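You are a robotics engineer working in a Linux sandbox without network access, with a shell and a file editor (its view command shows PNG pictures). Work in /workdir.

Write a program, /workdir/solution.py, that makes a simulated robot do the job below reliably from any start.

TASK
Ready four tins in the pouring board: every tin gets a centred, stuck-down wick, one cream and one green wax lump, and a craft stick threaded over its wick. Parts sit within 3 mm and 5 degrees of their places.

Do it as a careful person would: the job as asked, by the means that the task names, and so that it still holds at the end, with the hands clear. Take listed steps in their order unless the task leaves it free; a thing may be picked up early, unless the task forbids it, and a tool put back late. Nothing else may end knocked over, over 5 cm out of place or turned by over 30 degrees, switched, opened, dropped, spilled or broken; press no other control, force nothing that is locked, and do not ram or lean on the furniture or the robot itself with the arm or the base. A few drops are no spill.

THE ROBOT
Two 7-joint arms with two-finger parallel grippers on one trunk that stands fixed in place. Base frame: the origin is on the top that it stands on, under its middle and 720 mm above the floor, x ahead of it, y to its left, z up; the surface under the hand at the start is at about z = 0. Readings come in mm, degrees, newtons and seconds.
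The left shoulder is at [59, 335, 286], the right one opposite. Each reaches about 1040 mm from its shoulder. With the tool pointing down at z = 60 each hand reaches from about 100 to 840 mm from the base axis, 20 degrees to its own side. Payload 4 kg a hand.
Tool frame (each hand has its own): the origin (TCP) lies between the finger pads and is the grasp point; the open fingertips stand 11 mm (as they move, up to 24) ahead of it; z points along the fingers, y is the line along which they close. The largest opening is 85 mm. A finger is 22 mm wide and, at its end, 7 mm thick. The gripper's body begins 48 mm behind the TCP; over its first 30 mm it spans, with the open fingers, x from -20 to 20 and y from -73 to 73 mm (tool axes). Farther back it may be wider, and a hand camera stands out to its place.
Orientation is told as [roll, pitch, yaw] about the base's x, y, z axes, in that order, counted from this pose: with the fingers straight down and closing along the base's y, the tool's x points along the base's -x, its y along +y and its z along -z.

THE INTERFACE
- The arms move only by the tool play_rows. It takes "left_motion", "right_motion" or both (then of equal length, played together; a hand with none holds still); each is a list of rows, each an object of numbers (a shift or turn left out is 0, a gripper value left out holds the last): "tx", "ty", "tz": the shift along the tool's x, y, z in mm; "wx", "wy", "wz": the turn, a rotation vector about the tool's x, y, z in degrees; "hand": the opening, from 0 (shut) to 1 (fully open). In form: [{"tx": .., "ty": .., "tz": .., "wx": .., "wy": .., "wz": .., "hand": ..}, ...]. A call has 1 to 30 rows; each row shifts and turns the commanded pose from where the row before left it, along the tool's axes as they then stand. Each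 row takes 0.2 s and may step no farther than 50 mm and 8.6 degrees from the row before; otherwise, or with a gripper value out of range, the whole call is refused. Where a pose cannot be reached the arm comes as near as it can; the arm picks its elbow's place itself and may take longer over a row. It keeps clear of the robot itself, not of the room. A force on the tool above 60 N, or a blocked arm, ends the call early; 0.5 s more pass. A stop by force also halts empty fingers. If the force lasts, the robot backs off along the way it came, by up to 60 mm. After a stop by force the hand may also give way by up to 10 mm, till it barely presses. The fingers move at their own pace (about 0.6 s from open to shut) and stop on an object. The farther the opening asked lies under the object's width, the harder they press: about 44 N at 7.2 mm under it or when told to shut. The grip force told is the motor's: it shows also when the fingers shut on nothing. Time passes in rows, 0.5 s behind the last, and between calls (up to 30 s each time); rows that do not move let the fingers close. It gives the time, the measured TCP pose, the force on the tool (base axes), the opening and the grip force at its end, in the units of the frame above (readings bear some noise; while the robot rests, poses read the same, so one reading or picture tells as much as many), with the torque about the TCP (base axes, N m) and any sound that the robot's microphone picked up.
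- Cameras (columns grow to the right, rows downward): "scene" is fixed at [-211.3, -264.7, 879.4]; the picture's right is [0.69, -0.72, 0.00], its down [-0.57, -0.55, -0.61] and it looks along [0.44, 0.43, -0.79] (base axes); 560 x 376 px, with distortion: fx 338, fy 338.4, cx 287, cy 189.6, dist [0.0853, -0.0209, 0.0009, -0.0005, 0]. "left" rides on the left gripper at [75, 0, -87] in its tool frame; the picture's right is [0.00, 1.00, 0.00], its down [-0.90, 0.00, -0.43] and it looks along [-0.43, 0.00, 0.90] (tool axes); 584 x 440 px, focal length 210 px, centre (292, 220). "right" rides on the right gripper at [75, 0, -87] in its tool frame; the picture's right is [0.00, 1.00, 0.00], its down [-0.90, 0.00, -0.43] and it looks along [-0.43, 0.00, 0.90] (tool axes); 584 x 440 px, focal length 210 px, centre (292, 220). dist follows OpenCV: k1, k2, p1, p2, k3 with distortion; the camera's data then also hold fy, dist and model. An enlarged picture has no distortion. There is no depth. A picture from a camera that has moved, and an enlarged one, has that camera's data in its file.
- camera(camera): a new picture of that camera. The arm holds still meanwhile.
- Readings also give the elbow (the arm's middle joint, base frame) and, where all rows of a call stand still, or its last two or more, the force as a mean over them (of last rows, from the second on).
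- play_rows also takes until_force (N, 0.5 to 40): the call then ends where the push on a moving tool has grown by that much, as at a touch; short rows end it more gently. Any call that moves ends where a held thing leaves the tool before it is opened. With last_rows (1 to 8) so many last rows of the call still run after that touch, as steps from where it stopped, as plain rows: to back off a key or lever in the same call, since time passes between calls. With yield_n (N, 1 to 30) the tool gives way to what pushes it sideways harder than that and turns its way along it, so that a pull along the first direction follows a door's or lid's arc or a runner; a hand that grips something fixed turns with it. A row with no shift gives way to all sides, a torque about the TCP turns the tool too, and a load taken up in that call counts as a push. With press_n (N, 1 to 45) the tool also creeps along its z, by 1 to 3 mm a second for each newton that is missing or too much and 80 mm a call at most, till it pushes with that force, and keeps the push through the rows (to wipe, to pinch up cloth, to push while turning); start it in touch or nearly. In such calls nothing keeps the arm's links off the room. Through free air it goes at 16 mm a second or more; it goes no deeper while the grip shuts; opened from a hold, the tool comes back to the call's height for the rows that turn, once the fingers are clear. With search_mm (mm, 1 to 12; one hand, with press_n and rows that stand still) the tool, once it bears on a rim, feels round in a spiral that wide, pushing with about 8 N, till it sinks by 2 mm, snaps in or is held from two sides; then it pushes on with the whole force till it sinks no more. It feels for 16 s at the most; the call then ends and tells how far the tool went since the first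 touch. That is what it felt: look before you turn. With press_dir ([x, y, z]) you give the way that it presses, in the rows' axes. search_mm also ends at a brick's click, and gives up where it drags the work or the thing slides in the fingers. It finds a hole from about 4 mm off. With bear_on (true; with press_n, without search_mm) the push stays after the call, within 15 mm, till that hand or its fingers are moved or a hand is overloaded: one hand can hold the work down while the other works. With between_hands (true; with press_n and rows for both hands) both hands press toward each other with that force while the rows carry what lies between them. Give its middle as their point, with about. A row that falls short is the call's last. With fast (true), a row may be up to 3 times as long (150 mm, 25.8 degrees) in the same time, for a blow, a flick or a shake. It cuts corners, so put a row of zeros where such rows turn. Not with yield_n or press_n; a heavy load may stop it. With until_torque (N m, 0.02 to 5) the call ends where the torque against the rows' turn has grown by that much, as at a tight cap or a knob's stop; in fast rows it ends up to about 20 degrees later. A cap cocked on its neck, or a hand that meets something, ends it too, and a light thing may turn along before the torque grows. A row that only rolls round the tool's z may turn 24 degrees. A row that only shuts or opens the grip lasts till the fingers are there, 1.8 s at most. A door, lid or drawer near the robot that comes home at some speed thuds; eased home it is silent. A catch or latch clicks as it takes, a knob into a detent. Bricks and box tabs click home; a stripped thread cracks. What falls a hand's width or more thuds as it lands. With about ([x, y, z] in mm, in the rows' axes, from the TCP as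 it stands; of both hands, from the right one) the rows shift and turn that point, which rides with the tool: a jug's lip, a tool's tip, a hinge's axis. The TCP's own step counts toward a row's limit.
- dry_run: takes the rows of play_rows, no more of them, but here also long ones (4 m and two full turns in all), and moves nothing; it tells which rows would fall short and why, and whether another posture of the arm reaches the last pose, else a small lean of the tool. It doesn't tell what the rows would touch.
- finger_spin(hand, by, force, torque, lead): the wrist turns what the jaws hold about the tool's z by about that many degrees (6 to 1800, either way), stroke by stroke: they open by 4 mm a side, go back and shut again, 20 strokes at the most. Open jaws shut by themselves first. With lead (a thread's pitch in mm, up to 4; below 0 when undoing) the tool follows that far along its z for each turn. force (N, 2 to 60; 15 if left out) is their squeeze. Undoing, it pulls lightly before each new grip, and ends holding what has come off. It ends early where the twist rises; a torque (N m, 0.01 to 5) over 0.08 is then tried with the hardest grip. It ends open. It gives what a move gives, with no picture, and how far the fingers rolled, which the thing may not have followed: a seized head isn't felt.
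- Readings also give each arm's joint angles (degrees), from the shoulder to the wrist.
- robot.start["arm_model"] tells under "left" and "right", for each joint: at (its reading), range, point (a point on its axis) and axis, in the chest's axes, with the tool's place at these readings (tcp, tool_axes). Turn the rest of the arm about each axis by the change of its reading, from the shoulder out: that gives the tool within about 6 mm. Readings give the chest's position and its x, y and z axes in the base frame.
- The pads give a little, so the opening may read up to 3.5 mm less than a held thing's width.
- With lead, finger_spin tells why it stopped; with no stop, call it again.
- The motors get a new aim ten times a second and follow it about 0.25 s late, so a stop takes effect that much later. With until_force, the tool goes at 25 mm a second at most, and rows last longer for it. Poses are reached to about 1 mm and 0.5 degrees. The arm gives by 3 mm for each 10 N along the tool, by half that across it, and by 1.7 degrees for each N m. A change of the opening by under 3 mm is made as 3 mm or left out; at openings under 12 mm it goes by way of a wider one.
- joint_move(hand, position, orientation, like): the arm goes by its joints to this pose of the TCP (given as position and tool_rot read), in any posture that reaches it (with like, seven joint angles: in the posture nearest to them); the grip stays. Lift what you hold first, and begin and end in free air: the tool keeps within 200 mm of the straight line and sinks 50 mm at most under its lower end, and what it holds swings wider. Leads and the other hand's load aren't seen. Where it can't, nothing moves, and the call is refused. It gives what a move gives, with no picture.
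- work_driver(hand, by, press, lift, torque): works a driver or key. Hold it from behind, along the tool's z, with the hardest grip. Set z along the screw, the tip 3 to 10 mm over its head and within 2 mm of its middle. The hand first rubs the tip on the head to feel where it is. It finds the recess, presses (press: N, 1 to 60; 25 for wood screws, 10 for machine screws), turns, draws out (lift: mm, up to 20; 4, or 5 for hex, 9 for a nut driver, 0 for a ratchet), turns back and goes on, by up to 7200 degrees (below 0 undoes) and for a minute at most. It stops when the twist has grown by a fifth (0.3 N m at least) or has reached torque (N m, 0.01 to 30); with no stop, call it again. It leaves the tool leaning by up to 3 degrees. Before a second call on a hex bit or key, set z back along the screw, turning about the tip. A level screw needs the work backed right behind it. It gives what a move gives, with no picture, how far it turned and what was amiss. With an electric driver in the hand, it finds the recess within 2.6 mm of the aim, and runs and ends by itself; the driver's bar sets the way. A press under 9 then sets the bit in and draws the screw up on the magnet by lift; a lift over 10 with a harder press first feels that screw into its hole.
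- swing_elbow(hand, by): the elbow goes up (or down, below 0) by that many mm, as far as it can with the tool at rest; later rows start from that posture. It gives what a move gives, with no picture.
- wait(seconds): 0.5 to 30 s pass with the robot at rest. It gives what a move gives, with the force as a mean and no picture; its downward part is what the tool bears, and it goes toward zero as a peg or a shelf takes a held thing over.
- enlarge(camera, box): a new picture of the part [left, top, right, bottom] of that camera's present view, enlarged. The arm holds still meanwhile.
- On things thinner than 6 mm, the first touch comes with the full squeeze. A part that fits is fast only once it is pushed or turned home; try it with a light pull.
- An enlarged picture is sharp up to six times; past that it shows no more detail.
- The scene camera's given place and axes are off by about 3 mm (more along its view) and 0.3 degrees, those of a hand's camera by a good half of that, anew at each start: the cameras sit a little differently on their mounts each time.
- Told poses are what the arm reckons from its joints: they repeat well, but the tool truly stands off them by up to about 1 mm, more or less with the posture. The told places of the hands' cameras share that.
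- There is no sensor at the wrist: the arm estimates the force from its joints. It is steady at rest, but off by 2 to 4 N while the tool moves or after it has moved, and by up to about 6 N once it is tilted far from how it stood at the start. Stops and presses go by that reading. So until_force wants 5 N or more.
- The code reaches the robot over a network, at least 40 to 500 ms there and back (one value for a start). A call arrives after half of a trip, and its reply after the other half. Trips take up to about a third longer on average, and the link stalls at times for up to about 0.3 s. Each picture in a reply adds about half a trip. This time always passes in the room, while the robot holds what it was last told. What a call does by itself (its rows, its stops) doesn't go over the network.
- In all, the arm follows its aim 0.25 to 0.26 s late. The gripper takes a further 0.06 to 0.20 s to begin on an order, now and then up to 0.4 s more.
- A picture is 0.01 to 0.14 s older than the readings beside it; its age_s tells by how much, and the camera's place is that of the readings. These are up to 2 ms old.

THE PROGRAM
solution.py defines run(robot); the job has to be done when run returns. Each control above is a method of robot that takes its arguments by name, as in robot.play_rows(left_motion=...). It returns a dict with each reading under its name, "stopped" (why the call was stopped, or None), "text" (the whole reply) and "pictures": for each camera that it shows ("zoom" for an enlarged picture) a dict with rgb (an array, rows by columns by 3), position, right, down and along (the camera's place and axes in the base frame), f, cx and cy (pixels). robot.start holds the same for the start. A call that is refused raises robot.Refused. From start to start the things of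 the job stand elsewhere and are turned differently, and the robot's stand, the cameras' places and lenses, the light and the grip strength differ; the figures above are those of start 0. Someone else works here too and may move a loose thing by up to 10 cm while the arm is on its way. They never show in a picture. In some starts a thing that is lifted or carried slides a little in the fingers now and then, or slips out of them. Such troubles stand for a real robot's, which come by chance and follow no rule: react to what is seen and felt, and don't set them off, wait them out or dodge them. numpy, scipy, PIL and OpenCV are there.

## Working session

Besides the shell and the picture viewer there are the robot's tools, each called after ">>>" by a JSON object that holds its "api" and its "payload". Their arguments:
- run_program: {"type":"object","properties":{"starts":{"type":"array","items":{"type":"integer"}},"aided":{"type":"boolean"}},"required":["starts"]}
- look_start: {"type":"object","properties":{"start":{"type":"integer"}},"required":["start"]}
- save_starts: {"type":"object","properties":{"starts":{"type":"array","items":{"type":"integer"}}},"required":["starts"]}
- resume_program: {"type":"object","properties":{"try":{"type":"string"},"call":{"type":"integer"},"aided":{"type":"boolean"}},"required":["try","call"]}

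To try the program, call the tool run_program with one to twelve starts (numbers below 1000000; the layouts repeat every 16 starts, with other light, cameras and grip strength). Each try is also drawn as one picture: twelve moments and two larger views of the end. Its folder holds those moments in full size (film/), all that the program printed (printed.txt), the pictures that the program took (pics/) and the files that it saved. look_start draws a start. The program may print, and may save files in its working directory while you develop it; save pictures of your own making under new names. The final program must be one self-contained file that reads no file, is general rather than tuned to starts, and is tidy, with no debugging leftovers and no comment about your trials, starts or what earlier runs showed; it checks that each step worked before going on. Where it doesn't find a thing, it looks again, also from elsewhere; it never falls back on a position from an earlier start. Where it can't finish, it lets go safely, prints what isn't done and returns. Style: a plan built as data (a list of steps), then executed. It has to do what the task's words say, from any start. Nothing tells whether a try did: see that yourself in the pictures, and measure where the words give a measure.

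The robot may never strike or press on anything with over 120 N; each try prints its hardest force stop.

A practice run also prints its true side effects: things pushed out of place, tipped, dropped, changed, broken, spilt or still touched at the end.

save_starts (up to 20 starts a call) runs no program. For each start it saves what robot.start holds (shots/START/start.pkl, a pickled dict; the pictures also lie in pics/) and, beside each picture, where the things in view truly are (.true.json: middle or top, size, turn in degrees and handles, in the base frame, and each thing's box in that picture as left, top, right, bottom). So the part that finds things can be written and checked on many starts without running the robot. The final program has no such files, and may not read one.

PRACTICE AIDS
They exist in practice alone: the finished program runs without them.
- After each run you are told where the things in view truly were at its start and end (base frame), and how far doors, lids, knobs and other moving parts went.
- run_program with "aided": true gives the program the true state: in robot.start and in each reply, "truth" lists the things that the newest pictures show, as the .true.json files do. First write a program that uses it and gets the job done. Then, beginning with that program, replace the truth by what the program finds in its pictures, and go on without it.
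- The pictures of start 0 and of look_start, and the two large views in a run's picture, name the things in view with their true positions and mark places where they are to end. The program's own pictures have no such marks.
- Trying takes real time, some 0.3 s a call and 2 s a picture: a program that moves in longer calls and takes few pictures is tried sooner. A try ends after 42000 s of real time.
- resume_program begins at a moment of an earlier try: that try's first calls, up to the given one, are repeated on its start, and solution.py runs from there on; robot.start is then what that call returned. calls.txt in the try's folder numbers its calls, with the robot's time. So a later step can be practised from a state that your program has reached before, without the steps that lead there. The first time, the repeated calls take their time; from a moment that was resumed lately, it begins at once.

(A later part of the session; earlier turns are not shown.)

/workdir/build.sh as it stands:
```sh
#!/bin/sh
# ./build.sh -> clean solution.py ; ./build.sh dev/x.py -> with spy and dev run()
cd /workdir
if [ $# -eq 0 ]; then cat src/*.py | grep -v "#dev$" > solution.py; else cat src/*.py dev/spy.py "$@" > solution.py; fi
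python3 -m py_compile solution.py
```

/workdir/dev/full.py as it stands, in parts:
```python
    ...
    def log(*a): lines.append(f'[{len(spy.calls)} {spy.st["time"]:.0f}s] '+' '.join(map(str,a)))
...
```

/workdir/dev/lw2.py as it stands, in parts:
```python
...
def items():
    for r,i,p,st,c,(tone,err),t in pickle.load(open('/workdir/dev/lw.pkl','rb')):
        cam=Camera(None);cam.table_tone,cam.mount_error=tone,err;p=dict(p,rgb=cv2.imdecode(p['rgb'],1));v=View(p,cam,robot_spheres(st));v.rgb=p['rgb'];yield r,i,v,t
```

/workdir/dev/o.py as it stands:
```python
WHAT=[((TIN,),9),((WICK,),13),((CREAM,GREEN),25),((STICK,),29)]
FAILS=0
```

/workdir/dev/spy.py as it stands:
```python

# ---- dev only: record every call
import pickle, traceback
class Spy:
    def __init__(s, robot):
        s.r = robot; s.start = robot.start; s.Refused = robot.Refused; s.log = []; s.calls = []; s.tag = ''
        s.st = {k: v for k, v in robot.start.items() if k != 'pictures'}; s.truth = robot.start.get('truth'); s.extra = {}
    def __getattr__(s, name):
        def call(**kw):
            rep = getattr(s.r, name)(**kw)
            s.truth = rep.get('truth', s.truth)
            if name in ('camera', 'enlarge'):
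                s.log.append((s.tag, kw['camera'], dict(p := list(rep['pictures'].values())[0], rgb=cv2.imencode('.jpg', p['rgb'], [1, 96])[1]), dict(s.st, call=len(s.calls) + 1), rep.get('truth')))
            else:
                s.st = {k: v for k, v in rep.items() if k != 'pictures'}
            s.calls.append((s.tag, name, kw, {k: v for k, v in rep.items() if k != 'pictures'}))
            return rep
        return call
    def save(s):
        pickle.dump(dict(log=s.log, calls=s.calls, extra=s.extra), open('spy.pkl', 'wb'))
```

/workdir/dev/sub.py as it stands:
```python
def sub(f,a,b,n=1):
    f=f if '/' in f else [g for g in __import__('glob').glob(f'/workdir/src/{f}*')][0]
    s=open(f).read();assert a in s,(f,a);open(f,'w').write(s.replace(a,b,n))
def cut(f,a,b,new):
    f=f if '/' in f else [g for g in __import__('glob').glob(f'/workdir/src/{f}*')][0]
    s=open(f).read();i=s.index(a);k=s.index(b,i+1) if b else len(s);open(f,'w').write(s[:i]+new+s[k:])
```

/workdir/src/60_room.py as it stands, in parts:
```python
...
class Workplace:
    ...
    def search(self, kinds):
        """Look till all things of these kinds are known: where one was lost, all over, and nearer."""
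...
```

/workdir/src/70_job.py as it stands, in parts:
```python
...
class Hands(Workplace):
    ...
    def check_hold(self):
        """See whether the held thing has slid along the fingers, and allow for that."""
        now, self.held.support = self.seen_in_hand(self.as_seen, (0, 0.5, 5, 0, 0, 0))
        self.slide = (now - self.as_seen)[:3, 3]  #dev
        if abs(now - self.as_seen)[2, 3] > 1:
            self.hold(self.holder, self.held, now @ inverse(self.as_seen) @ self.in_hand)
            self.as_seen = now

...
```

```bash
cd /workdir && cat src/50_things.py
```

```text
# ------------------------------------------------------------------ the things and their looks

def ring(radius, heights, half_x=0.0, half_y=0.0):
    """Points round a rectangle grown by a radius, at each of some heights."""
    angles = np.radians(np.arange(2.5, 360, 5))
    cos, sin = np.cos(angles), np.sin(angles)
    return np.vstack([np.column_stack([radius * cos + half_x * np.sign(cos),
                                       radius * sin + half_y * np.sign(sin), 0 * cos + z])
                      for z in heights])


def rounded_cube(half, height, radius):
    layers = [ring(radius * np.cos(a), [radius * (1 - np.sin(a)), height - radius * (1 - np.sin(a))],
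                   half - radius, half - radius) for a in np.radians([0, 30, 60, 90])]
    return np.vstack(layers)[1::3]


def lighter(tone):
    return 1.5 * tone[..., 2]


def less_red(tone):
    return -2.5 * tone[..., 0]


def redder(tone):
    return 3.3 * tone[..., 0]


def less_yellow(tone):
    return 1.5 * tone[..., 1].clip(-0.8, 0.0)


def less_silver(tone):
    return 3.5 * np.hypot(tone[..., 0] - 0.15, (tone[..., 1] - 0.15).clip(-0.8, 0))


def less_grey(tone):
    return 4.0 * np.hypot(tone[..., 0] - 0.17, (tone[..., 1] + 0.05).clip(-0.7))


def less_cream(tone):
    return 5.0 * np.hypot(tone[..., 0] - 0.18, 0.5 * tone[..., 1]) - 0.5 * tone[..., 2]


def less_pale_wood(tone):
    return 2.0 * np.hypot(tone[..., 0] - 0.24, tone[..., 1] + 0.1) - tone[..., 2]


def less_orange(tone):
    return 1.5 * (tone[..., 2] - tone[..., 0])


def paler(tone):
    return 1.5 * (tone[..., 1] + tone[..., 2])


def duller(tone):
    return -paler(tone)


def between(lowest, highest):
    return lambda tone: cv2.inRange(tone, np.array(lowest, float), np.array(highest, float)) > 0


def golden(tone):
    return binary_fill_holes((tone[..., 0] > -0.1) & (tone[..., 1] < -0.52))


def thin_and_pale(tone):
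    return (cv2.morphologyEx(paler(tone), cv2.MORPH_TOPHAT, np.ones((7, 7))) > 0.2) & (tone[..., 0] < 0.3)


@dataclass(eq=False, repr=False)
class Kind:
    """A kind of thing and how it looks."""
    name: str
    count: int
    footprint: tuple    # half length, half width and the radius by which both are grown
    height: float
    period: float       # the turn after which it looks the same; 0 if it is round
    rests_at: tuple     # heights of what it may stand on, the usual one first
    mask: object        # tells from a picture's tones which pixels may show it
    parts: list         # convex clouds, each with a measure that rises outwards at its outline
    proof: float        # the share of its outline that has to be seen
    righted: tuple = ()  # of a toppled form: the form that it had before, and that one's frame

    @property
    def turns_to_try(self):
        return {90: (0, 30, 60), 360: (0, 180)}.get(self.period, (0,))

    @property
    def like_turns(self):
        return range(0, 360, self.period or 15)

    @property
    def as_made(self):
        """The form that stands the right way up."""
        return self.righted[0].as_made if self.righted else self

    def toppled(self, old_frame, footprint, height, period, parts=None, **looks):
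        """The form in which it lies when its top has tipped over towards x."""
        return replace(self, footprint=footprint, height=height, period=period, rests_at=(0, 5),
                       parts=[(carry(old_frame, cloud), change) for cloud, change in parts or self.parts],
                       righted=(self, old_frame), **looks)


LUMP_CLOUD = rounded_cube(8.05, 17.2, 2.4)
RIM = (ring(28.45, [31.5, 40]), less_yellow)
MOUTH = (ring(26.75, [40]), less_orange)
RECESS = (ring(31, [17]), paler)
FOOT = (ring(7.55, [0.8]), less_silver)
STALK = (np.vstack([ring(1.33, [8, 65.6]), ring(0.7, [66.8])]), less_grey)
BOARD = Kind("board", 1, (160, 45, 0), 17, 180, (0,), between((0.26, -0.5, -0.35), (0.55, -0.1, 2)),
             [(ring(0, [0, 17], 160, 45.1)[::18], less_red)], 0.72)
TIN = Kind("tin", 4, (0, 0, 29.5), 40, 0, (0,), golden,
           [(np.vstack([ring(28.9, [0]), ring(29.6, [31]), RIM[0]]), less_yellow)], 0.5)
WICK = Kind("wick", 4, (0, 0, 7.5), 67, 0, (4, 0), between((0.03, -0.15, -0.6), (0.3, 0.35, 2)),
            [FOOT, STALK], 0.62)
CREAM = Kind("cream lump", 4, (7, 7, 1), 17, 90, (0, 6), between((0.03, -0.15, 0.12), (0.3, 0.35, 2)),
             [(LUMP_CLOUD, less_cream)], 0.82)
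GREEN = Kind("green lump", 4, (7, 7, 1), 17, 90, (0, 6), between((-9, -9, -9), (-0.15, -0.15, 2)),
             [(LUMP_CLOUD, redder)], 0.6)
STICK = Kind("stick", 4, (48, 0, 9), 2, 180, (14, 0), between((0.04, -0.27, 0.0), (0.34, 0.2, 2)),
             [(ring(9.1, [1.8], 47.8), less_pale_wood), (ring(2.4, [1.8]), lighter)], 0.8)
KINDS = (TIN, STICK, WICK, GREEN, CREAM)
LYING_TIN = TIN.toppled(pose(-20, 0, 29.5, pitch=90), (12, 21.5, 8), 59, 360)
UPTURNED_TIN = LYING_TIN.toppled(pose(-29.5, 0, 20, pitch=90), TIN.footprint, 40, 0)
LYING_WICK = WICK.toppled(pose(-33.4, 0, 7.5, pitch=95.4), (31, 0, 2), 8, 360,
                          [(STALK[0], duller), *2 * [(ring(7.5, [0, 1]), less_cream)]],
                          mask=thin_and_pale, proof=0.7)
LEANING_WICK = WICK.toppled(pose(-12, 0, 5.7, pitch=50), (26, 0, 2), 49, 360, [STALK])  # against a tin's rim
LYING_LUMPS = [kind.toppled(pose(-8.6, 0, 8.05, pitch=90), kind.footprint, 16, 180) for kind in (GREEN, CREAM)]
FORMS = (*KINDS, LYING_TIN, LYING_WICK, *LYING_LUMPS)  # those that the eye can tell apart
SLOTS = (-114.0, -38.0, 38.0, 114.0)
RECESS_FLOOR, TIN_FLOOR, TIN_RIM = 8.0, 11.0, 48.0
LUMP_RADIUS = 16.2


@dataclass(eq=False, repr=False)
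class Thing:
    kind: Kind
    pose: np.ndarray
    support: float = 1.0
    slot: int = None
    askew: bool = False
    hemmed_in: bool = False

    @property
    def cloud(self):
        return carry(self.pose, np.vstack([points for points, _ in self.kind.parts]))

    @property
    def middle(self):
        return carry(self.pose, (0, 0, self.kind.height / 2))

    @property
    def upright(self):
        """The pose it would have if it did not lean."""
        return pose(*self.middle - (0, 0, self.kind.height / 2), heading(self.pose))

    def leaning_poses(self):
        """Poses with about this middle, in which one side rests on something higher."""
        half, tilt = pose(z=self.kind.height / 2), 22 if self.kind.period == 90 else 8
        middle = raised(self.upright, 2) @ half
        return [middle @ pose(yaw=yaw + side, pitch=tilt) @ pose(yaw=-side) @ inverse(half)
                for yaw in self.kind.turns_to_try for side in (0, 90, 180, 270)]

    def block(self):
        return Block(*self.middle[:2], heading(self.pose), *self.kind.footprint,
                     self.middle[2] + self.kind.height / 2)

    def is_near(self, at):
        *halves, radius = self.kind.footprint
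        beyond = np.abs(inverse(self.upright) @ at)[:2, 3] - halves
        return length(beyond.clip(0)) < 6 + 1.2 * radius

    def seen_at(self, at):
        """Take over a pose, in that of its like forms which is nearest to the old one."""
        turn = heading(self.pose) - heading(at)
        self.pose = at @ pose(yaw=turn - wrapped(turn, self.kind.period or 1e-6))


def outline(view, at, cloud):
    """Points of a convex cloud that lie along its outline in a view, with the outward normals."""
    pixels = view.pixels(carry(at, cloud))
    hull = cv2.convexHull(pixels.astype(np.float32), returnPoints=False)[:, 0]
    following = np.roll(hull, -1)
    sides = pixels[following] - pixels[hull]
    run = np.cumsum(length(sides) + 1e-9)
    count = int(np.clip(run[-1] / 1.5, 4, 240))
    stops = (np.arange(count) + 0.5) * run[-1] / count
    side = np.searchsorted(run, stops)
    left = ((run[side] - stops) / (length(sides)[side] + 1e-9))[:, None]
    points = cloud[hull[side]] * left + cloud[following[side]] * (1 - left)
    return points, unit(sides[side][:, ::-1] * [1, -1])


def nearest_edges(image, pixels, normals, reach):
    """Along each normal, the place where the image rises most steeply, and by how much."""
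    offsets = np.arange(-np.ceil(reach) - 2, np.ceil(reach) + 2.1, 0.5)
    profiles = sample(image, pixels[:, None] + offsets[:, None] * normals[:, None])
    rise, offsets = profiles[:, 6:] - profiles[:, :-6], offsets[4:-4]
    before, here, after = rise[:, :-2], rise[:, 1:-1], rise[:, 2:]
    peaks = np.where((here >= before) & (here > after), here, 0).clip(0)
    best = np.arange(len(pixels)), np.argmax(np.sqrt(peaks) / (1 + (offsets / reach) ** 2), axis=1)
    curve = np.maximum(2 * here[best] - before[best] - after[best], 1e-6)
    offset = offsets[best[1]] + np.clip(0.25 * (after[best] - before[best]) / curve, -0.5, 0.5)
    return pixels + offset[:, None] * normals, peaks[best]


def fit(parts, guess, views, freedom, reach=5.0, swell=0.25, camera=None, slack=1.5):
    """Lay the parts' outlines on the edges in the views.

    freedom tells how far each of the pose's six numbers may be off. Blur may make an outline
    look a little swollen. With a camera, its seat is fitted too. Gives the pose and the share
    of the outline in sight that lies on an edge.
    """
    spread = np.r_[freedom, swell, MOUNT_SPREAD if camera else []] + 1e-4
    state = np.r_[np.zeros(7), camera.mount_error if camera else []]
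    steps = 0.01 * np.eye(len(state))[spread > 1e-3]
    support = 0.0

    def misses(values, matches):
        at, seat = guess @ twisted(values[:6]), twisted(values[7:]) if camera else None
        return values[6] + np.concatenate([
            np.sum((view.pixels(carry(at, points), seat) - edges) * normals, axis=1)
            for view, points, normals, edges in matches])

    for share in (1, 0.6, 0.3, 0.1, 0):
        at = guess @ twisted(state[:6])
        matches, widths, in_sight = [], [], 0
        for view, (cloud, change) in itertools.product(views, parts):
            points, normals = outline(view, at, cloud)
            seen = view.shows(carry(at, points))
            if seen.any():
                points, normals = points[seen], normals[seen]
                width = max(3.0, max(1.0, share * reach) * view.scale(carry(at, points[0])))
                expected = view.pixels(carry(at, points)) + state[6] * normals
                edges, rise = nearest_edges(view.image(change), expected, normals, width)
                clear = rise > 0.15
                matches.append((view, points[clear], normals[clear], edges[clear]))
                widths += [width / 3] * clear.sum()
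                in_sight += len(points)
        if len(widths) < 10:
            return guess, 0.0
        for _ in range(4):
            miss = misses(state, matches)
            slopes = steps.T @ [misses(state + step, matches) - miss for step in steps] / 0.01 ** 2
            weighted = slopes * 0.5 / (1 + (miss / widths) ** 2) ** 2
            state -= np.linalg.solve(weighted @ slopes.T + np.diag(spread ** -2),
                                     weighted @ miss + state / spread ** 2)
            state[6] = np.clip(state[6], -2, 2)
        support = np.sum(np.abs(misses(state, matches)) / widths < slack) / in_sight
        if camera:
            camera.mount_error = state[7:].copy()
    return guess @ twisted(state[:6]), support


def fit_level(parts, guess, view, turn=0.0, reach=5.0):
    """Fit something that stands level at a known height, whatever size it seems to have."""
    at, support = fit(parts, guess, [view], (6, 6, 4, 0, 0, turn), reach)
    ray = carry(at, parts[0][0].mean(axis=0)) - view.pose[:3, 3]
    return pose(*ray * (guess - at)[2, 3] / ray[2]) @ at, support


def stencil(kind, yaw, cell):
    """A filter that answers to a kind's footprint with a border of another colour round it."""
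    half_x, half_y, radius = kind.footprint
    size = cell * np.ceil((np.hypot(half_x, half_y) + radius + 12) / cell)
    x, y, _ = np.moveaxis(np.abs(grid_of(pose(yaw=-yaw), size, size, cell)), 2, 0)
    out = np.hypot((x - half_x).clip(0), (y - half_y).clip(0)) - radius
    inside, border = out <= 0, (out > 5) & (out < 12)
    ends = border & (y < radius)
    weights = inside / inside.sum() - border / border.sum()
    return np.float32(weights - 1.3 * ends / ends.sum() if kind is LYING_WICK else weights)


def likely_places(kind, view, around, span, allowed):
    """Poses near a point where a view shows a patch with a kind's colour and footprint."""
    half_x, half_y, radius = kind.footprint
    cell, rest = 2.0 + half_x // 48, kind.rests_at[0]
    cells = grid_of(pose(*around[:2]), span + half_x, span + half_x, cell,
                    rest + (0 if kind is WICK else 0.7 * kind.height))
    patch, seen = view.from_above(kind.mask(view.tone), cells)
    if patch.sum() * cell ** 2 < (half_x + radius) * (half_y + radius):
        return
    if kind is BOARD:
        patch = (1 + patch - view.from_above(view.table_mask(), cells)[0]) / 2
    yaws = np.arange(0, 180, 5) if kind.period >= 180 else [0]
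    scores = np.array([cv2.filter2D(patch, -1, stencil(kind, yaw, cell),
                                    borderType=cv2.BORDER_REPLICATE) for yaw in yaws])
    best = scores.max(axis=0) * seen
    likely = best > 0.3
    if likely.any():
        best[likely] *= allowed(cells[likely])
    for _ in range(3 * kind.count):
        index = np.unravel_index(np.argmax(best), best.shape)
        if best[index] <= 0.3:
            return
        at = pose(*cells[index][:2], rest, yaws[np.argmax(scores[:, index[0], index[1]])])
        yield at
        beyond = np.abs(carry(inverse(at), cells)[..., :2]) - (half_x, half_y)
        best[beyond.max(axis=-1) < 1.5 * radius + 4] = 0


def best_fit(kind, guesses, views, freedom, reach=5.0):
    """The thing that fits best; of guesses that do about as well, the earlier one counts."""
    best = None
    for guess in guesses:
        thing = Thing(kind, *fit(kind.parts, guess, views, freedom, reach))
        if best is None or thing.support > best.support + 0.07:
            best = thing
        if best.support > 0.93:
            break
    return best


def identify(thing, views):
    """Tell which way up a thing lies, by the form that fits close views most snugly."""
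    def trial(form, shift, yaw):
        at, support = fit(form.parts, thing.upright @ pose(shift, yaw=yaw), views,
                          (4, 4, 3, 0, 0, 15 * bool(form.period)), slack=0.6)
        in_sight = views[0].shows(Thing(form, at).cloud).mean()
        return support * in_sight + 0.1 * (form is thing.kind and yaw == 0), form, at

    trials = [trial(form, shift, yaw) for form in FORMS if form.name == thing.kind.name
              for shift in ((0, -7, 7, -14, 14) if thing.kind is form is LYING_WICK else [0])
              for yaw in range(0, form.period or 1, 90 if thing.kind.period else 30)]
    support, form, at = max(trials, key=lambda result: result[0])
    thing.trials = sorted(round(100 * t[0]) for t in trials)[-2:]  #dev
    if support > 0.5 and (form.righted or thing.kind.righted):
        thing.kind, thing.pose = form, at


def covers(view, thing, others):
    """Whether a thing shows in a view just where one of its like among the others does."""
    return any(length(view.pixels(other.middle) - view.pixels(thing.middle)) < 18 * view.scale(thing.middle)
               for other in others if other.kind.name == thing.kind.name)


def portrait(camera, thing):
    return camera.close_up(thing.cloud, 18 if thing.kind is LYING_WICK else 8)


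def spot(kind, view, around, span, allowed, known, levels=()):
    """The things of a kind that a view shows near a point, at allowed or at known places."""
    trials = [[view.at_level(at, level) @ pose(yaw=turn)
               for level in dict.fromkeys(kind.rests_at + levels) for turn in kind.turns_to_try]
              for at in likely_places(kind, view, around, span, allowed)]
    trials += [[thing.pose] for thing in known if length((thing.middle - around)[:2]) < span]
    found = []
    for guesses in trials:
        if not any(thing.is_near(guesses[0]) for thing in found):
            thing = best_fit(kind, guesses, [view], (8, 8, 0.3, 0, 0, 20 if kind.period else 0),
                             4 + kind.footprint[2] / 4 + kind.footprint[0] / 25)
            if thing.support > kind.proof and view.shows(thing.cloud).mean() > 0.7:
                found.append(thing)
    return found


def strays(kind, view, seat):
    """Things that a view from straight above shows in a slot, beside it, or leaning against it."""
    def near_slot(points):
        x, y, _ = np.abs(carry(inverse(seat), points)).T
        return (x < 50) & (y < 48 + kind.footprint[0])

    lies = [(BOARD.height, 0)] + [(TIN_RIM, 0), (12, 14), (12, -14), (27, 30), (27, -30)] * (kind is STICK)
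    trials = [(kind, [view.at_level(at, level) @ pose(pitch=slope) for level, slope in lies])
              for at in likely_places(kind, view, seat[:3, 3], 75, near_slot)]
    if kind in (WICK, CREAM, GREEN):
        form, radius = (LEANING_WICK, 0) if kind is WICK else (kind, LUMP_RADIUS)
        trials += [(form, [seat @ pose(yaw=yaw) @ pose(radius, 0, TIN_FLOOR)]) for yaw in range(0, 360, 15)]
    found = [best_fit(form, [at @ pose(yaw=turn) for at in poses for turn in form.turns_to_try], [view],
                      (8, 8, 3, 0, 4 * (form is STICK), 20 * bool(form.period))) for form, poses in trials]
    return [thing for thing in found
            if thing.support > (0.5 if kind is TIN else 0.65) and near_slot(thing.middle)]
```

```bash
cd /workdir && cat src/30_arm.py; cat dev/t3.sh; cat dev/full.py
```

```text
# ------------------------------------------------------------------ moving an arm

class Dropped(Trouble):
    """What the hand held has left it."""


class Refusal(Trouble):
    """The robot did not take a call."""


class NoWay(Trouble):
    """An arm cannot get to a posture."""


class Arm:
    """One arm with its gripper and camera. All that it does keeps clear of the room."""

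    def __init__(self, link, room, side):
        self.link, self.room, self.side = link, room, side
        self.linkage = Linkage(side)
        self.partner = None
        self.rest = self.joints
        self.aim = self.tool
        self.trail, self.visited = [self.tool[:3, 3]] * 2, []
        self.load, self.load_width = np.zeros((0, 4)), 0.0
        self.camera = Camera(self)
        self.random = np.random.default_rng(0)

    def reading(self, name):
        return np.array(self.link.latest[f"{self.side}_{name}"], float)

    @property
    def tool(self):
        roll, pitch, yaw = self.reading("tool_rot")
        return pose(*self.reading("position"), yaw, pitch, roll) @ TOLD_ZERO

    @property
    def joints(self):
        return self.reading("joint angles")

    @property
    def opening(self):
        return float(np.clip(self.reading("opening"), 0, WIDEST))

    @property
    def resting(self):
        return length((self.tool - self.linkage.tool(self.rest))[:3, 3]) < 15

    def spans(self, width):
        """Whether the fingers stand far enough apart for a thing of that width."""
        return self.opening >= max(width - 4.5, 0.6 * width)

    def body(self, joints=None):
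        joints = self.joints if joints is None else joints
        return self.linkage.spheres(joints[None], hand_spheres(self.opening))[0]

    def clearance(self, joints, hand, other_arm, ignore=()):
        """For each posture, the least distance from the arm to anything."""
        spheres = self.linkage.spheres(joints, hand)
        over_table = (spheres[..., 2] - 1.15 * spheres[..., 3]).min(axis=-1) + 4
        return np.minimum.reduce([block_gaps(spheres, self.room.blocks(ignore)), over_table,
                                  sphere_gaps(spheres, SHOULDER_BALLS),
                                  sphere_gaps(spheres[:, -23:], other_arm[-23:]) - 20])

    def posture_for(self, tools, opening, ignore=(), margin=2.0, beat=np.inf):
        """The cost and the best posture from which straight moves lead through these poses."""
        options = np.stack([self.linkage.postures(tool) for tool in tools], axis=1)
        sweep = np.abs(options - options[:, :1]).max(axis=(1, 2))
        costs = awkwardness(options).max(axis=1) + 0.15 * np.abs(options[:, 0] - self.joints).max(1)
        for index in np.argsort(costs)[:3]:
            if sweep[index] < 75 and costs[index] < beat:
                gap = self.clearance(path_through(options[index], 3.0), hand_spheres(opening),
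                                     self.partner.body(self.partner.rest), ignore).min()
                if gap > margin:
                    return costs[index] + 4 * max(0, 15 - gap), options[index, 0]
        return np.inf, None

    def stations(self, joints):
        """Postures by which the arm may leave or reach this one: lifted, or tucked in."""
        tool, rolls = self.linkage.tool(joints), joints[2:3]
        inward = unit((self.linkage.shoulder - tool[:3, 3]) * [1, 1, 0])
        lifted = [self.linkage.postures(pose(*inward * back) @ raised(tool, up), rolls)
                  [int(joints[5] < 0)] for up in (50, 130, 250) for back in (0, up, -up)]
        tucked = [np.array([swing, dip, 0, bend, 0, wrist, roll])
                  for swing in (joints[0], joints[0] / 2, joints[0] / 4 - 45)
                  for dip, bend, wrist in ((-7, 87, 100), (-25, 90, 115)) for roll in (joints[6], 0)]
        return [posture for posture in lifted if np.isfinite(posture).all()] + tucked

    def route(self, goal):
        """Postures that lead clear of everything from the present one to the goal."""
        stations = np.array(self.stations(self.joints) + self.stations(goal) + self.visited[-10:])
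        scattered = self.random.normal(self.random.choice(stations, 120), 30).clip(JOINT_LOW, JOINT_HIGH)
        route = (self.route_over(stations, goal, 25)
                 or self.route_over(np.vstack([stations, scattered]), goal, 15))
        if not route:
            raise NoWay(f"the {self.side} arm has no clear way")
        self.visited += route[1:]
        return route

    def route_over(self, stations, goal, margin):
        """The shortest way over some of the stations that keeps a margin, as far as its ends allow."""
        hand, other_arm = np.vstack([self.load, hand_spheres(self.opening)]), self.partner.body()
        ends = np.array([self.joints, goal])
        slack = self.clearance(ends, hand, other_arm) - 1

        def clear(postures):
            from_ends = length(self.linkage.chain(postures)[2][:, None] - self.linkage.chain(ends)[2])
            needed = np.minimum(margin, (slack + 0.1 * from_ends).min(axis=1))
            return self.clearance(postures, hand, other_arm) >= needed

        nodes = np.vstack([ends, stations[clear(stations)]])
        costs = 10 + length((nodes[:, None] - nodes) * [1, 1, 1, 1, 1, 1, 0.3])
        for _ in range(1000):
            _, following = dijkstra(costs, indices=1, return_predecessors=True)
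            if following[0] < 0:
                break
            chain = [0]
            while chain[-1] != 1:
                leg = [chain[-1], following[chain[-1]]]
                if not clear(path_through(nodes[leg], 3.0)).all():
                    costs[leg, leg[::-1]] = 0
                    break
                chain.append(leg[1])
            else:
                return list(nodes[chain])
        return []

    def travel(self, tool, posture):
        """Go through free air to a pose, once the other arm has gone to its rest."""
        self.partner.retire()
        self.follow_route(tool, posture)

    def retire(self):
        if not self.resting:
            self.rest[6] = np.clip(self.joints[6], -140, 140)
            self.follow_route(self.linkage.tool(self.rest), self.rest)

    def follow_route(self, tool, posture):
        route = self.route(posture)
        stops = [stop for leg in zip(route, route[1:]) for stop in self.short_legs(*leg)]
        for joints in stops[:-1]:
            self.joint_move(self.linkage.tool(joints), joints)
        self.joint_move(tool, posture)

    def short_legs(self, start, end):
        """Cut a joint move into legs on which the tool keeps near the straight line."""
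        tcp = self.linkage.chain(np.linspace(start, end, 9))[2]
        bulge = length(tcp - np.linspace(tcp[0], tcp[-1], 9)).max()
        if bulge < 130 and tcp[:, 2].min() > min(tcp[0, 2], tcp[-1, 2]) - 35:
            return [end]
        middle = (start + end) / 2
        return self.short_legs(start, middle) + self.short_legs(middle, end)

    def joint_move(self, tool, posture, halvings=2):
        """Go by the joints; parts of the way that are refused, as near the robot, go by rows."""
        turn = Rotation.from_matrix((tool @ TOLD_ZERO)[:3, :3]).as_euler("xyz", degrees=True)
        try:
            self.command("joint_move", tool, hand=self.side, position=tool[:3, 3].tolist(),
                         orientation=turn.tolist(), like=posture.tolist())
        except Refusal:
            middle = (self.joints + posture) / 2
            if halvings:
                self.joint_move(self.linkage.tool(middle), middle, halvings - 1)
                self.joint_move(tool, posture, halvings - 1)
            else:
                self.move((self.linkage.tool(middle), 15), (tool, 15))

    def command(self, name, aim, **arguments):
        """Make a call that moves the arm. Tells whether it ended at a touch that was asked for."""
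        stopped = self.link.call(name, **arguments)["stopped"]
        self.aim = self.tool if stopped else aim
        self.trail = [self.trail[-1], self.tool[:3, 3]]
        if not self.spans(self.load_width) or "left the tool" in (stopped or ""):
            raise Dropped("it slipped out of the fingers")
        if stopped and "until_force" not in arguments:
            raise Trouble(f"the {self.side} arm was stopped: {stopped}")
        if not stopped and length((self.tool - aim)[:3, 3]) > 15 + length(self.reading("contact_force")):
            self.aim = self.tool
            raise Trouble(f"the {self.side} arm fell short")
        return bool(stopped)

    def move(self, *legs, **options):
        """Play straight legs, each a pose and the step per row, and perhaps an opening."""
        rows, aims = [], [self.aim]
        for goal, step, *opening in legs:
            start = aims[-1]
            twist = twist_of(inverse(start) @ goal)
            count = int(max(length(twist[:3]) / step, length(twist[3:]) / 7) + 0.999) or 1
            for share in np.arange(1, count + 1) / count:
                aims.append(start @ twisted(twist * share))
                values = twist_of(inverse(aims[-2]) @ aims[-1]).tolist()
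                values += [float(width) / WIDEST for width in opening]
                rows.append(dict(zip(("tx", "ty", "tz", "wx", "wy", "wz", "hand"), values)))
        for first in range(0, len(rows), 30):
            motion = {f"{self.side}_motion": rows[first:first + 30]}
            if self.command("play_rows", aims[min(first + 30, len(rows))], **motion, **options):
                return True
        return False

    def grip(self, opening):
        self.move((self.aim, 1, opening))

    def bearing(self, tool, force):
        """The aim at which the arm, as it gives, bears straight down on something at a tool pose."""
        push = np.array([0.0, 0.0, -force])
        levers = tool[:3, 3] - [self.linkage.shoulder, self.linkage.chain(self.joints)[0]]
        give = JOINT_GIVE * np.cross(np.cross(levers, push), levers).sum(axis=0) + TOOL_GIVE * push
        return pose(*give) @ tool

    def touch(self, depth, force=6.0, step=1.0):
        """Go straight down till something is felt. Tells whether it was."""
        return self.move((raised(self.aim, -depth), step), until_force=force)


def path_through(postures, step):
    """Postures along straight lines in joint space, at most a step of degrees apart."""
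    legs = [np.linspace(a, b, int(np.abs(b - a).max() / step) + 1, endpoint=False)
            for a, b in zip(postures, postures[1:])]
    return np.vstack(legs + [postures[-1:]])


class Link:
    """The line to the robot; keeps the latest readings."""

    def __init__(self, robot):
        self.robot = robot
        self.latest = dict(robot.start)

    def call(self, name, **arguments):
        try:
            reply = getattr(self.robot, name)(**arguments)
        except self.robot.Refused as refusal:
            raise Refusal(f"{name} was refused: {refusal}") from refusal
        self.latest.update(reply)
        return reply

#!/bin/sh
for d in /workdir/runs/$1*; do echo "== $(basename $d)"; grep -E 'DROP|STRAY|FAILED|!!|found|Error' $d/log.txt | grep -v injected | sed -E 's/ [0-9]+s\]/]/; s/!! tin [1-4], [a-z ]+: (the )?//; s/ +/ /g; s/ was set down for a better grip/ relay/; s/ is not where it was seen/ NW/; s/ does not lie as it was seen/ NL/; s/ found \[.*\]/ found/; s/ lump//; s/, /,/g' | cut -c1-80 | tr '\n' ' ' | cut -c1-${2:-1300}; echo; done
NAMES={'pouring board':BOARD,'small gold tin':TIN,'sticky-footed wick':WICK,'soy wax lump':CREAM,'green wax lump':GREEN,'drilled craft stick':STICK}
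ALL=(*FORMS,UPTURNED_TIN)
np.set_printoptions(precision=1,suppress=True,linewidth=200)
def run(robot):
    import builtins
    spy=Spy(robot);lines=[];spy.extra['states']={}
    def log(*a): lines.append(f'[{len(spy.calls)} {spy.st["time"]:.0f}s] '+' '.join(map(str,a)))
    globals()["print"]=lambda *a:log("!!" if ":" in str(a[0]) else " ",*a)
    def wrap(name,after):
        f=getattr(Job,name)
        def g(self,*a,**k):
            r=f(self,*a,**k);after(self,r,*a);return r
        setattr(Job,name,g)
    wrap('measure',lambda j,r,t,*v:(len(v)>1 or not r) and log('  measure',len(v),r,ALL.index(t.kind),getattr(t,'trials',''),twist_of(t.pose),np.int32(np.array(j.supports)*100),'TRUE'*(not r and any(NAMES.get(x['name'],BOARD).name==t.kind.name and length((x['centre']-t.middle)[:2])<15 for x in spy.truth or []))))
    wrap('pick_up',lambda j,r,t,*a:log('  took',t.arm.side,'cost',round(t.cost),'grip',t.grip.cost,'open',t.arm.opening,'inhand',twist_of(t.grip.tool@j.in_hand)) or setattr(j,'g',t.grip))
    wrap('check_hold',lambda j,r,*a:log('  hold',j.slide,round(j.held.support,2)))
    wrap('look_into',lambda j,r,*a:log('  board',twist_of(j.board.pose)[[0,1,5]],np.int32(np.array(j.supports)*100)))
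    wrap('search',lambda j,r,*a:log('  found',[sum(t.kind is k for t in j.room.things) for k in (BOARD,*ALL)]))
    job=Job(spy);plan=make_plan();first=0;failed=set()
    if 'RESUME' in globals():
        first,state=RESUME[0],pickle.loads(RESUME[1]);r=job.room
        r.table,r.half_size,fx,th,arms=state;r.fixtures=ROBOT_POSTS+[Block(*b) for b in fx if b[3]>40];r.things=[Thing((BOARD,*ALL)[k],p,1.,s) for k,p,s in th]
        for a,(rest,tone,err,cal) in zip(job.arms,arms): a.rest=rest;a.camera.table_tone=tone;a.camera.mount_error=err;a.camera.calibrated=cal
    if 'before' in globals(): plan=before(job,spy,log,plan) or plan
    try:
        for i,step in list(enumerate(plan))[first:globals().get('LAST',99)]:
            r=job.room
            spy.extra['states'][i]=(len(spy.calls),pickle.dumps((r.table,r.half_size,[tuple(b) for b in r.fixtures],[((BOARD,*ALL).index(t.kind),t.pose,t.slot) for t in r.things],[(a.rest,a.camera.table_tone,a.camera.mount_error,a.camera.calibrated) for a in job.arms])))
            spy.tag=f'{i:02d} {step.name}';log(spy.tag);
            if step.needs in failed or not job.perform(step): failed.add(step.name);log('FAILED',step.name)
            if len(failed)>globals().get('FAILS',99): break
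            if sum('!!' in l for l in lines)>globals().get('PATIENCE',30): break
        if 'after' in globals(): spy.tag='after';after(job,spy,log)
    except Exception: log(traceback.format_exc());builtins.print("CRASH")
    for a in job.arms: spy.extra[a.side]=(a.camera.table_tone,a.camera.mount_error);log(a.side,np.round(a.camera.mount_error,2).tolist())
    open('log.txt','w').write('\n'.join(lines)+'\n');spy.save()
```

```bash
cd /workdir && ls runs | tail -30 | tr '\n' ' '; python3 - <<'E'
import glob,re,collections,numpy as np
R=collections.defaultdict(list)
for f in sorted(glob.glob('runs/0[345]*/log.txt')):
    tag=None
    for l in open(f):
        m=re.search(r'\] \d\d tin \d, (.*)',l)
        if m: tag=m.group(1)
        m=re.search(r'hold \[(.*)\] ([\d.]+)',l)
        if m:
            v=list(map(float,m.group(1).split()));R[tag].append((v,float(m.group(2)),f[5:17]))
for k,v in R.items():
    s=np.array([x[1] for x in v]);print(k,len(v),np.percentile(s,[0,5,25,50]))
    print('  ',[(x[0],x[1],x[2]) for x in v if abs(x[0][2])>1][:14])
E
```

```text
047_start213 047_start214 047_start215 048_start4 049_start4 050_start224 050_start225 050_start226 050_start227 050_start228 050_start229 050_start230 050_start231 051_start224 051_start225 051_start226 051_start227 051_start228 051_start229 051_start230 051_start231 k050_start224 k050_start225 k050_start226 k050_start227 k050_start228 k050_start229 k050_start230 k050_start231 k051_start225 green lump 172 [0.96 1.   1.   1.  ]
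   [([-0.0, -0.1, 1.2], 1.0, '034_start93/'), ([0.0, -0.1, 2.4], 1.0, '034_start93/'), ([0.0, -0.0, 2.4], 1.0, '034_start95/'), ([-0.0, -0.0, 1.5], 1.0, '036_start87/'), ([-0.0, 0.0, 2.7], 1.0, '036_start87/'), ([0.0, 0.0, 1.9], 1.0, '036_start99/'), ([-0.0, 0.0, 2.1], 1.0, '042_start85/'), ([-0.0, 0.1, 2.5], 1.0, '043_start128'), ([0.0, -0.2, 2.5], 1.0, '043_start128'), ([0.0, 0.2, 2.1], 1.0, '043_start129'), ([0.0, 0.1, 2.4], 1.0, '044_start136'), ([0.0, -0.1, 4.7], 1.0, '044_start138')]
stick 160 [0.67   0.7095 0.77   0.81  ]
   [([0.0, -0.0, -1.4], 0.75, '042_start92/'), ([0.0, 0.0, 1.2], 0.8, '043_start128'), ([0.0, -0.0, -1.4], 0.82, '043_start134')]
set in 263 [0.48 0.69 0.92 0.95]
   [([-0.0, 0.0, 1.3], 0.98, '034_start80/'), ([0.0, -0.3, -1.3], 0.91, '034_start85/'), ([-0.0, -0.3, -1.4], 0.97, '034_start85/'), ([0.0, 0.6, 1.3], 0.65, '034_start87/'), ([0.0, 0.3, -1.4], 0.94, '034_start87/'), ([-0.0, -0.0, -1.5], 0.98, '034_start87/'), ([-0.0, 0.0, -3.2], 1.0, '034_start87/'), ([-0.0, -0.1, -1.3], 0.99, '034_start87/'), ([0.0, -0.0, -1.3], 0.96, '034_start90/'), ([-0.0, 1.1, 1.1], 0.69, '034_start91/'), ([0.0, -0.0, -3.6], 0.99, '034_start95/'), ([0.0, 0.0, 1.3], 0.98, '035_start82/'), ([0.0, 0.0, 1.3], 1.0, '036_start80/'), ([-0.0, 0.3, 2.5], 0.52, '036_start80/')]
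wick 215 [0.    0.337 0.74  0.94 ]
   [([-0.0, 0.1, 1.9], 0.34, '034_start92/'), ([-0.0, 0.0, 1.4], 0.93, '034_start94/'), ([-0.0, -0.1, 1.9], 0.46, '034_start94/'), ([0.0, -0.0, 1.1], 0.65, '034_start95/'), ([-0.0, -0.0, 2.3], 0.94, '034_start95/'), ([0.0, 0.0, 1.1], 0.52, '034_start95/'), ([0.0, -0.1, 1.3], 0.6, '036_start80/'), ([0.0, -0.1, 1.8], 0.41, '036_start80/'), ([0.0, -0.1, 1.5], 0.43, '036_start85/'), ([-0.0, -1.1, -12.5], 0.17, '036_start87/'), ([0.0, 0.0, 2.9], 0.94, '036_start91/'), ([0.0, -0.0, 1.9], 0.34, '036_start92/'), ([0.0, -0.1, 1.6], 0.44, '042_start117'), ([0.0, -0.2, 1.9], 0.42, '042_start85/')]
cream lump 180 [0.46   0.9195 0.96   0.98  ]
   [([0.0, -0.0, 1.4], 0.97, '034_start87/'), ([0.0, 0.0, 2.4], 0.99, '034_start91/'), ([0.0, -0.0, 1.3], 0.99, '036_start91/'), ([0.0, 0.1, 2.7], 0.98, '036_start91/'), ([0.0, 0.1, 1.8], 0.98, '036_start99/'), ([0.0, 0.0, 2.1], 0.97, '036_start99/'), ([-0.0, 0.0, 2.3], 0.98, '042_start114'), ([-0.0, 0.0, 1.2], 0.97, '042_start114'), ([-0.0, 0.0, 2.3], 0.96, '042_start85/'), ([-0.0, 0.1, 1.2], 1.0, '043_start128'), ([0.0, -0.0, 2.4], 1.0, '044_start129'), ([-0.0, 0.1, 1.9], 1.0, '044_start129')]
contents checked 8 [0.39  0.432 0.72  0.865]
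   [([-0.0, -0.3, -2.1], 0.82, '034_start88/'), ([0.0, 0.7, 2.2], 0.79, '036_start82/'), ([0.0, 1.7, 4.2], 0.51, '042_start82/')]
None 15 [0.66  0.688 0.76  0.78 ]
   []
```

```bash
cd /workdir && python3 - <<'E'
exec(open('dev/sub.py').read())
sub('70','''        if abs(now - self.as_seen)[2, 3] > 1:''','''        if self.held.support > 0.45 and abs(now - self.as_seen)[2, 3] > 1:''')
E
./build.sh; awk 'length>112{print FILENAME": "FNR": "$0}' src/*.py | grep -v '#dev$'; ./build.sh dev/full.py dev/onboard.py dev/o.py; df -h /workdir | tail -1; du -sh runs
```

```text
src/70_job.py: 374:             return [(grip.cost + 100 * arm.resting, arm, grip, thing) for thing, grip in pairs for arm in self.arms]
src/70_job.py: 377:                                        for grip in HANDLING[thing.kind].makeshifts), HANDLING[things[0].kind].open_to)
/dev/vda        252G  3.1G   79G   4% /
1.5G	runs
```

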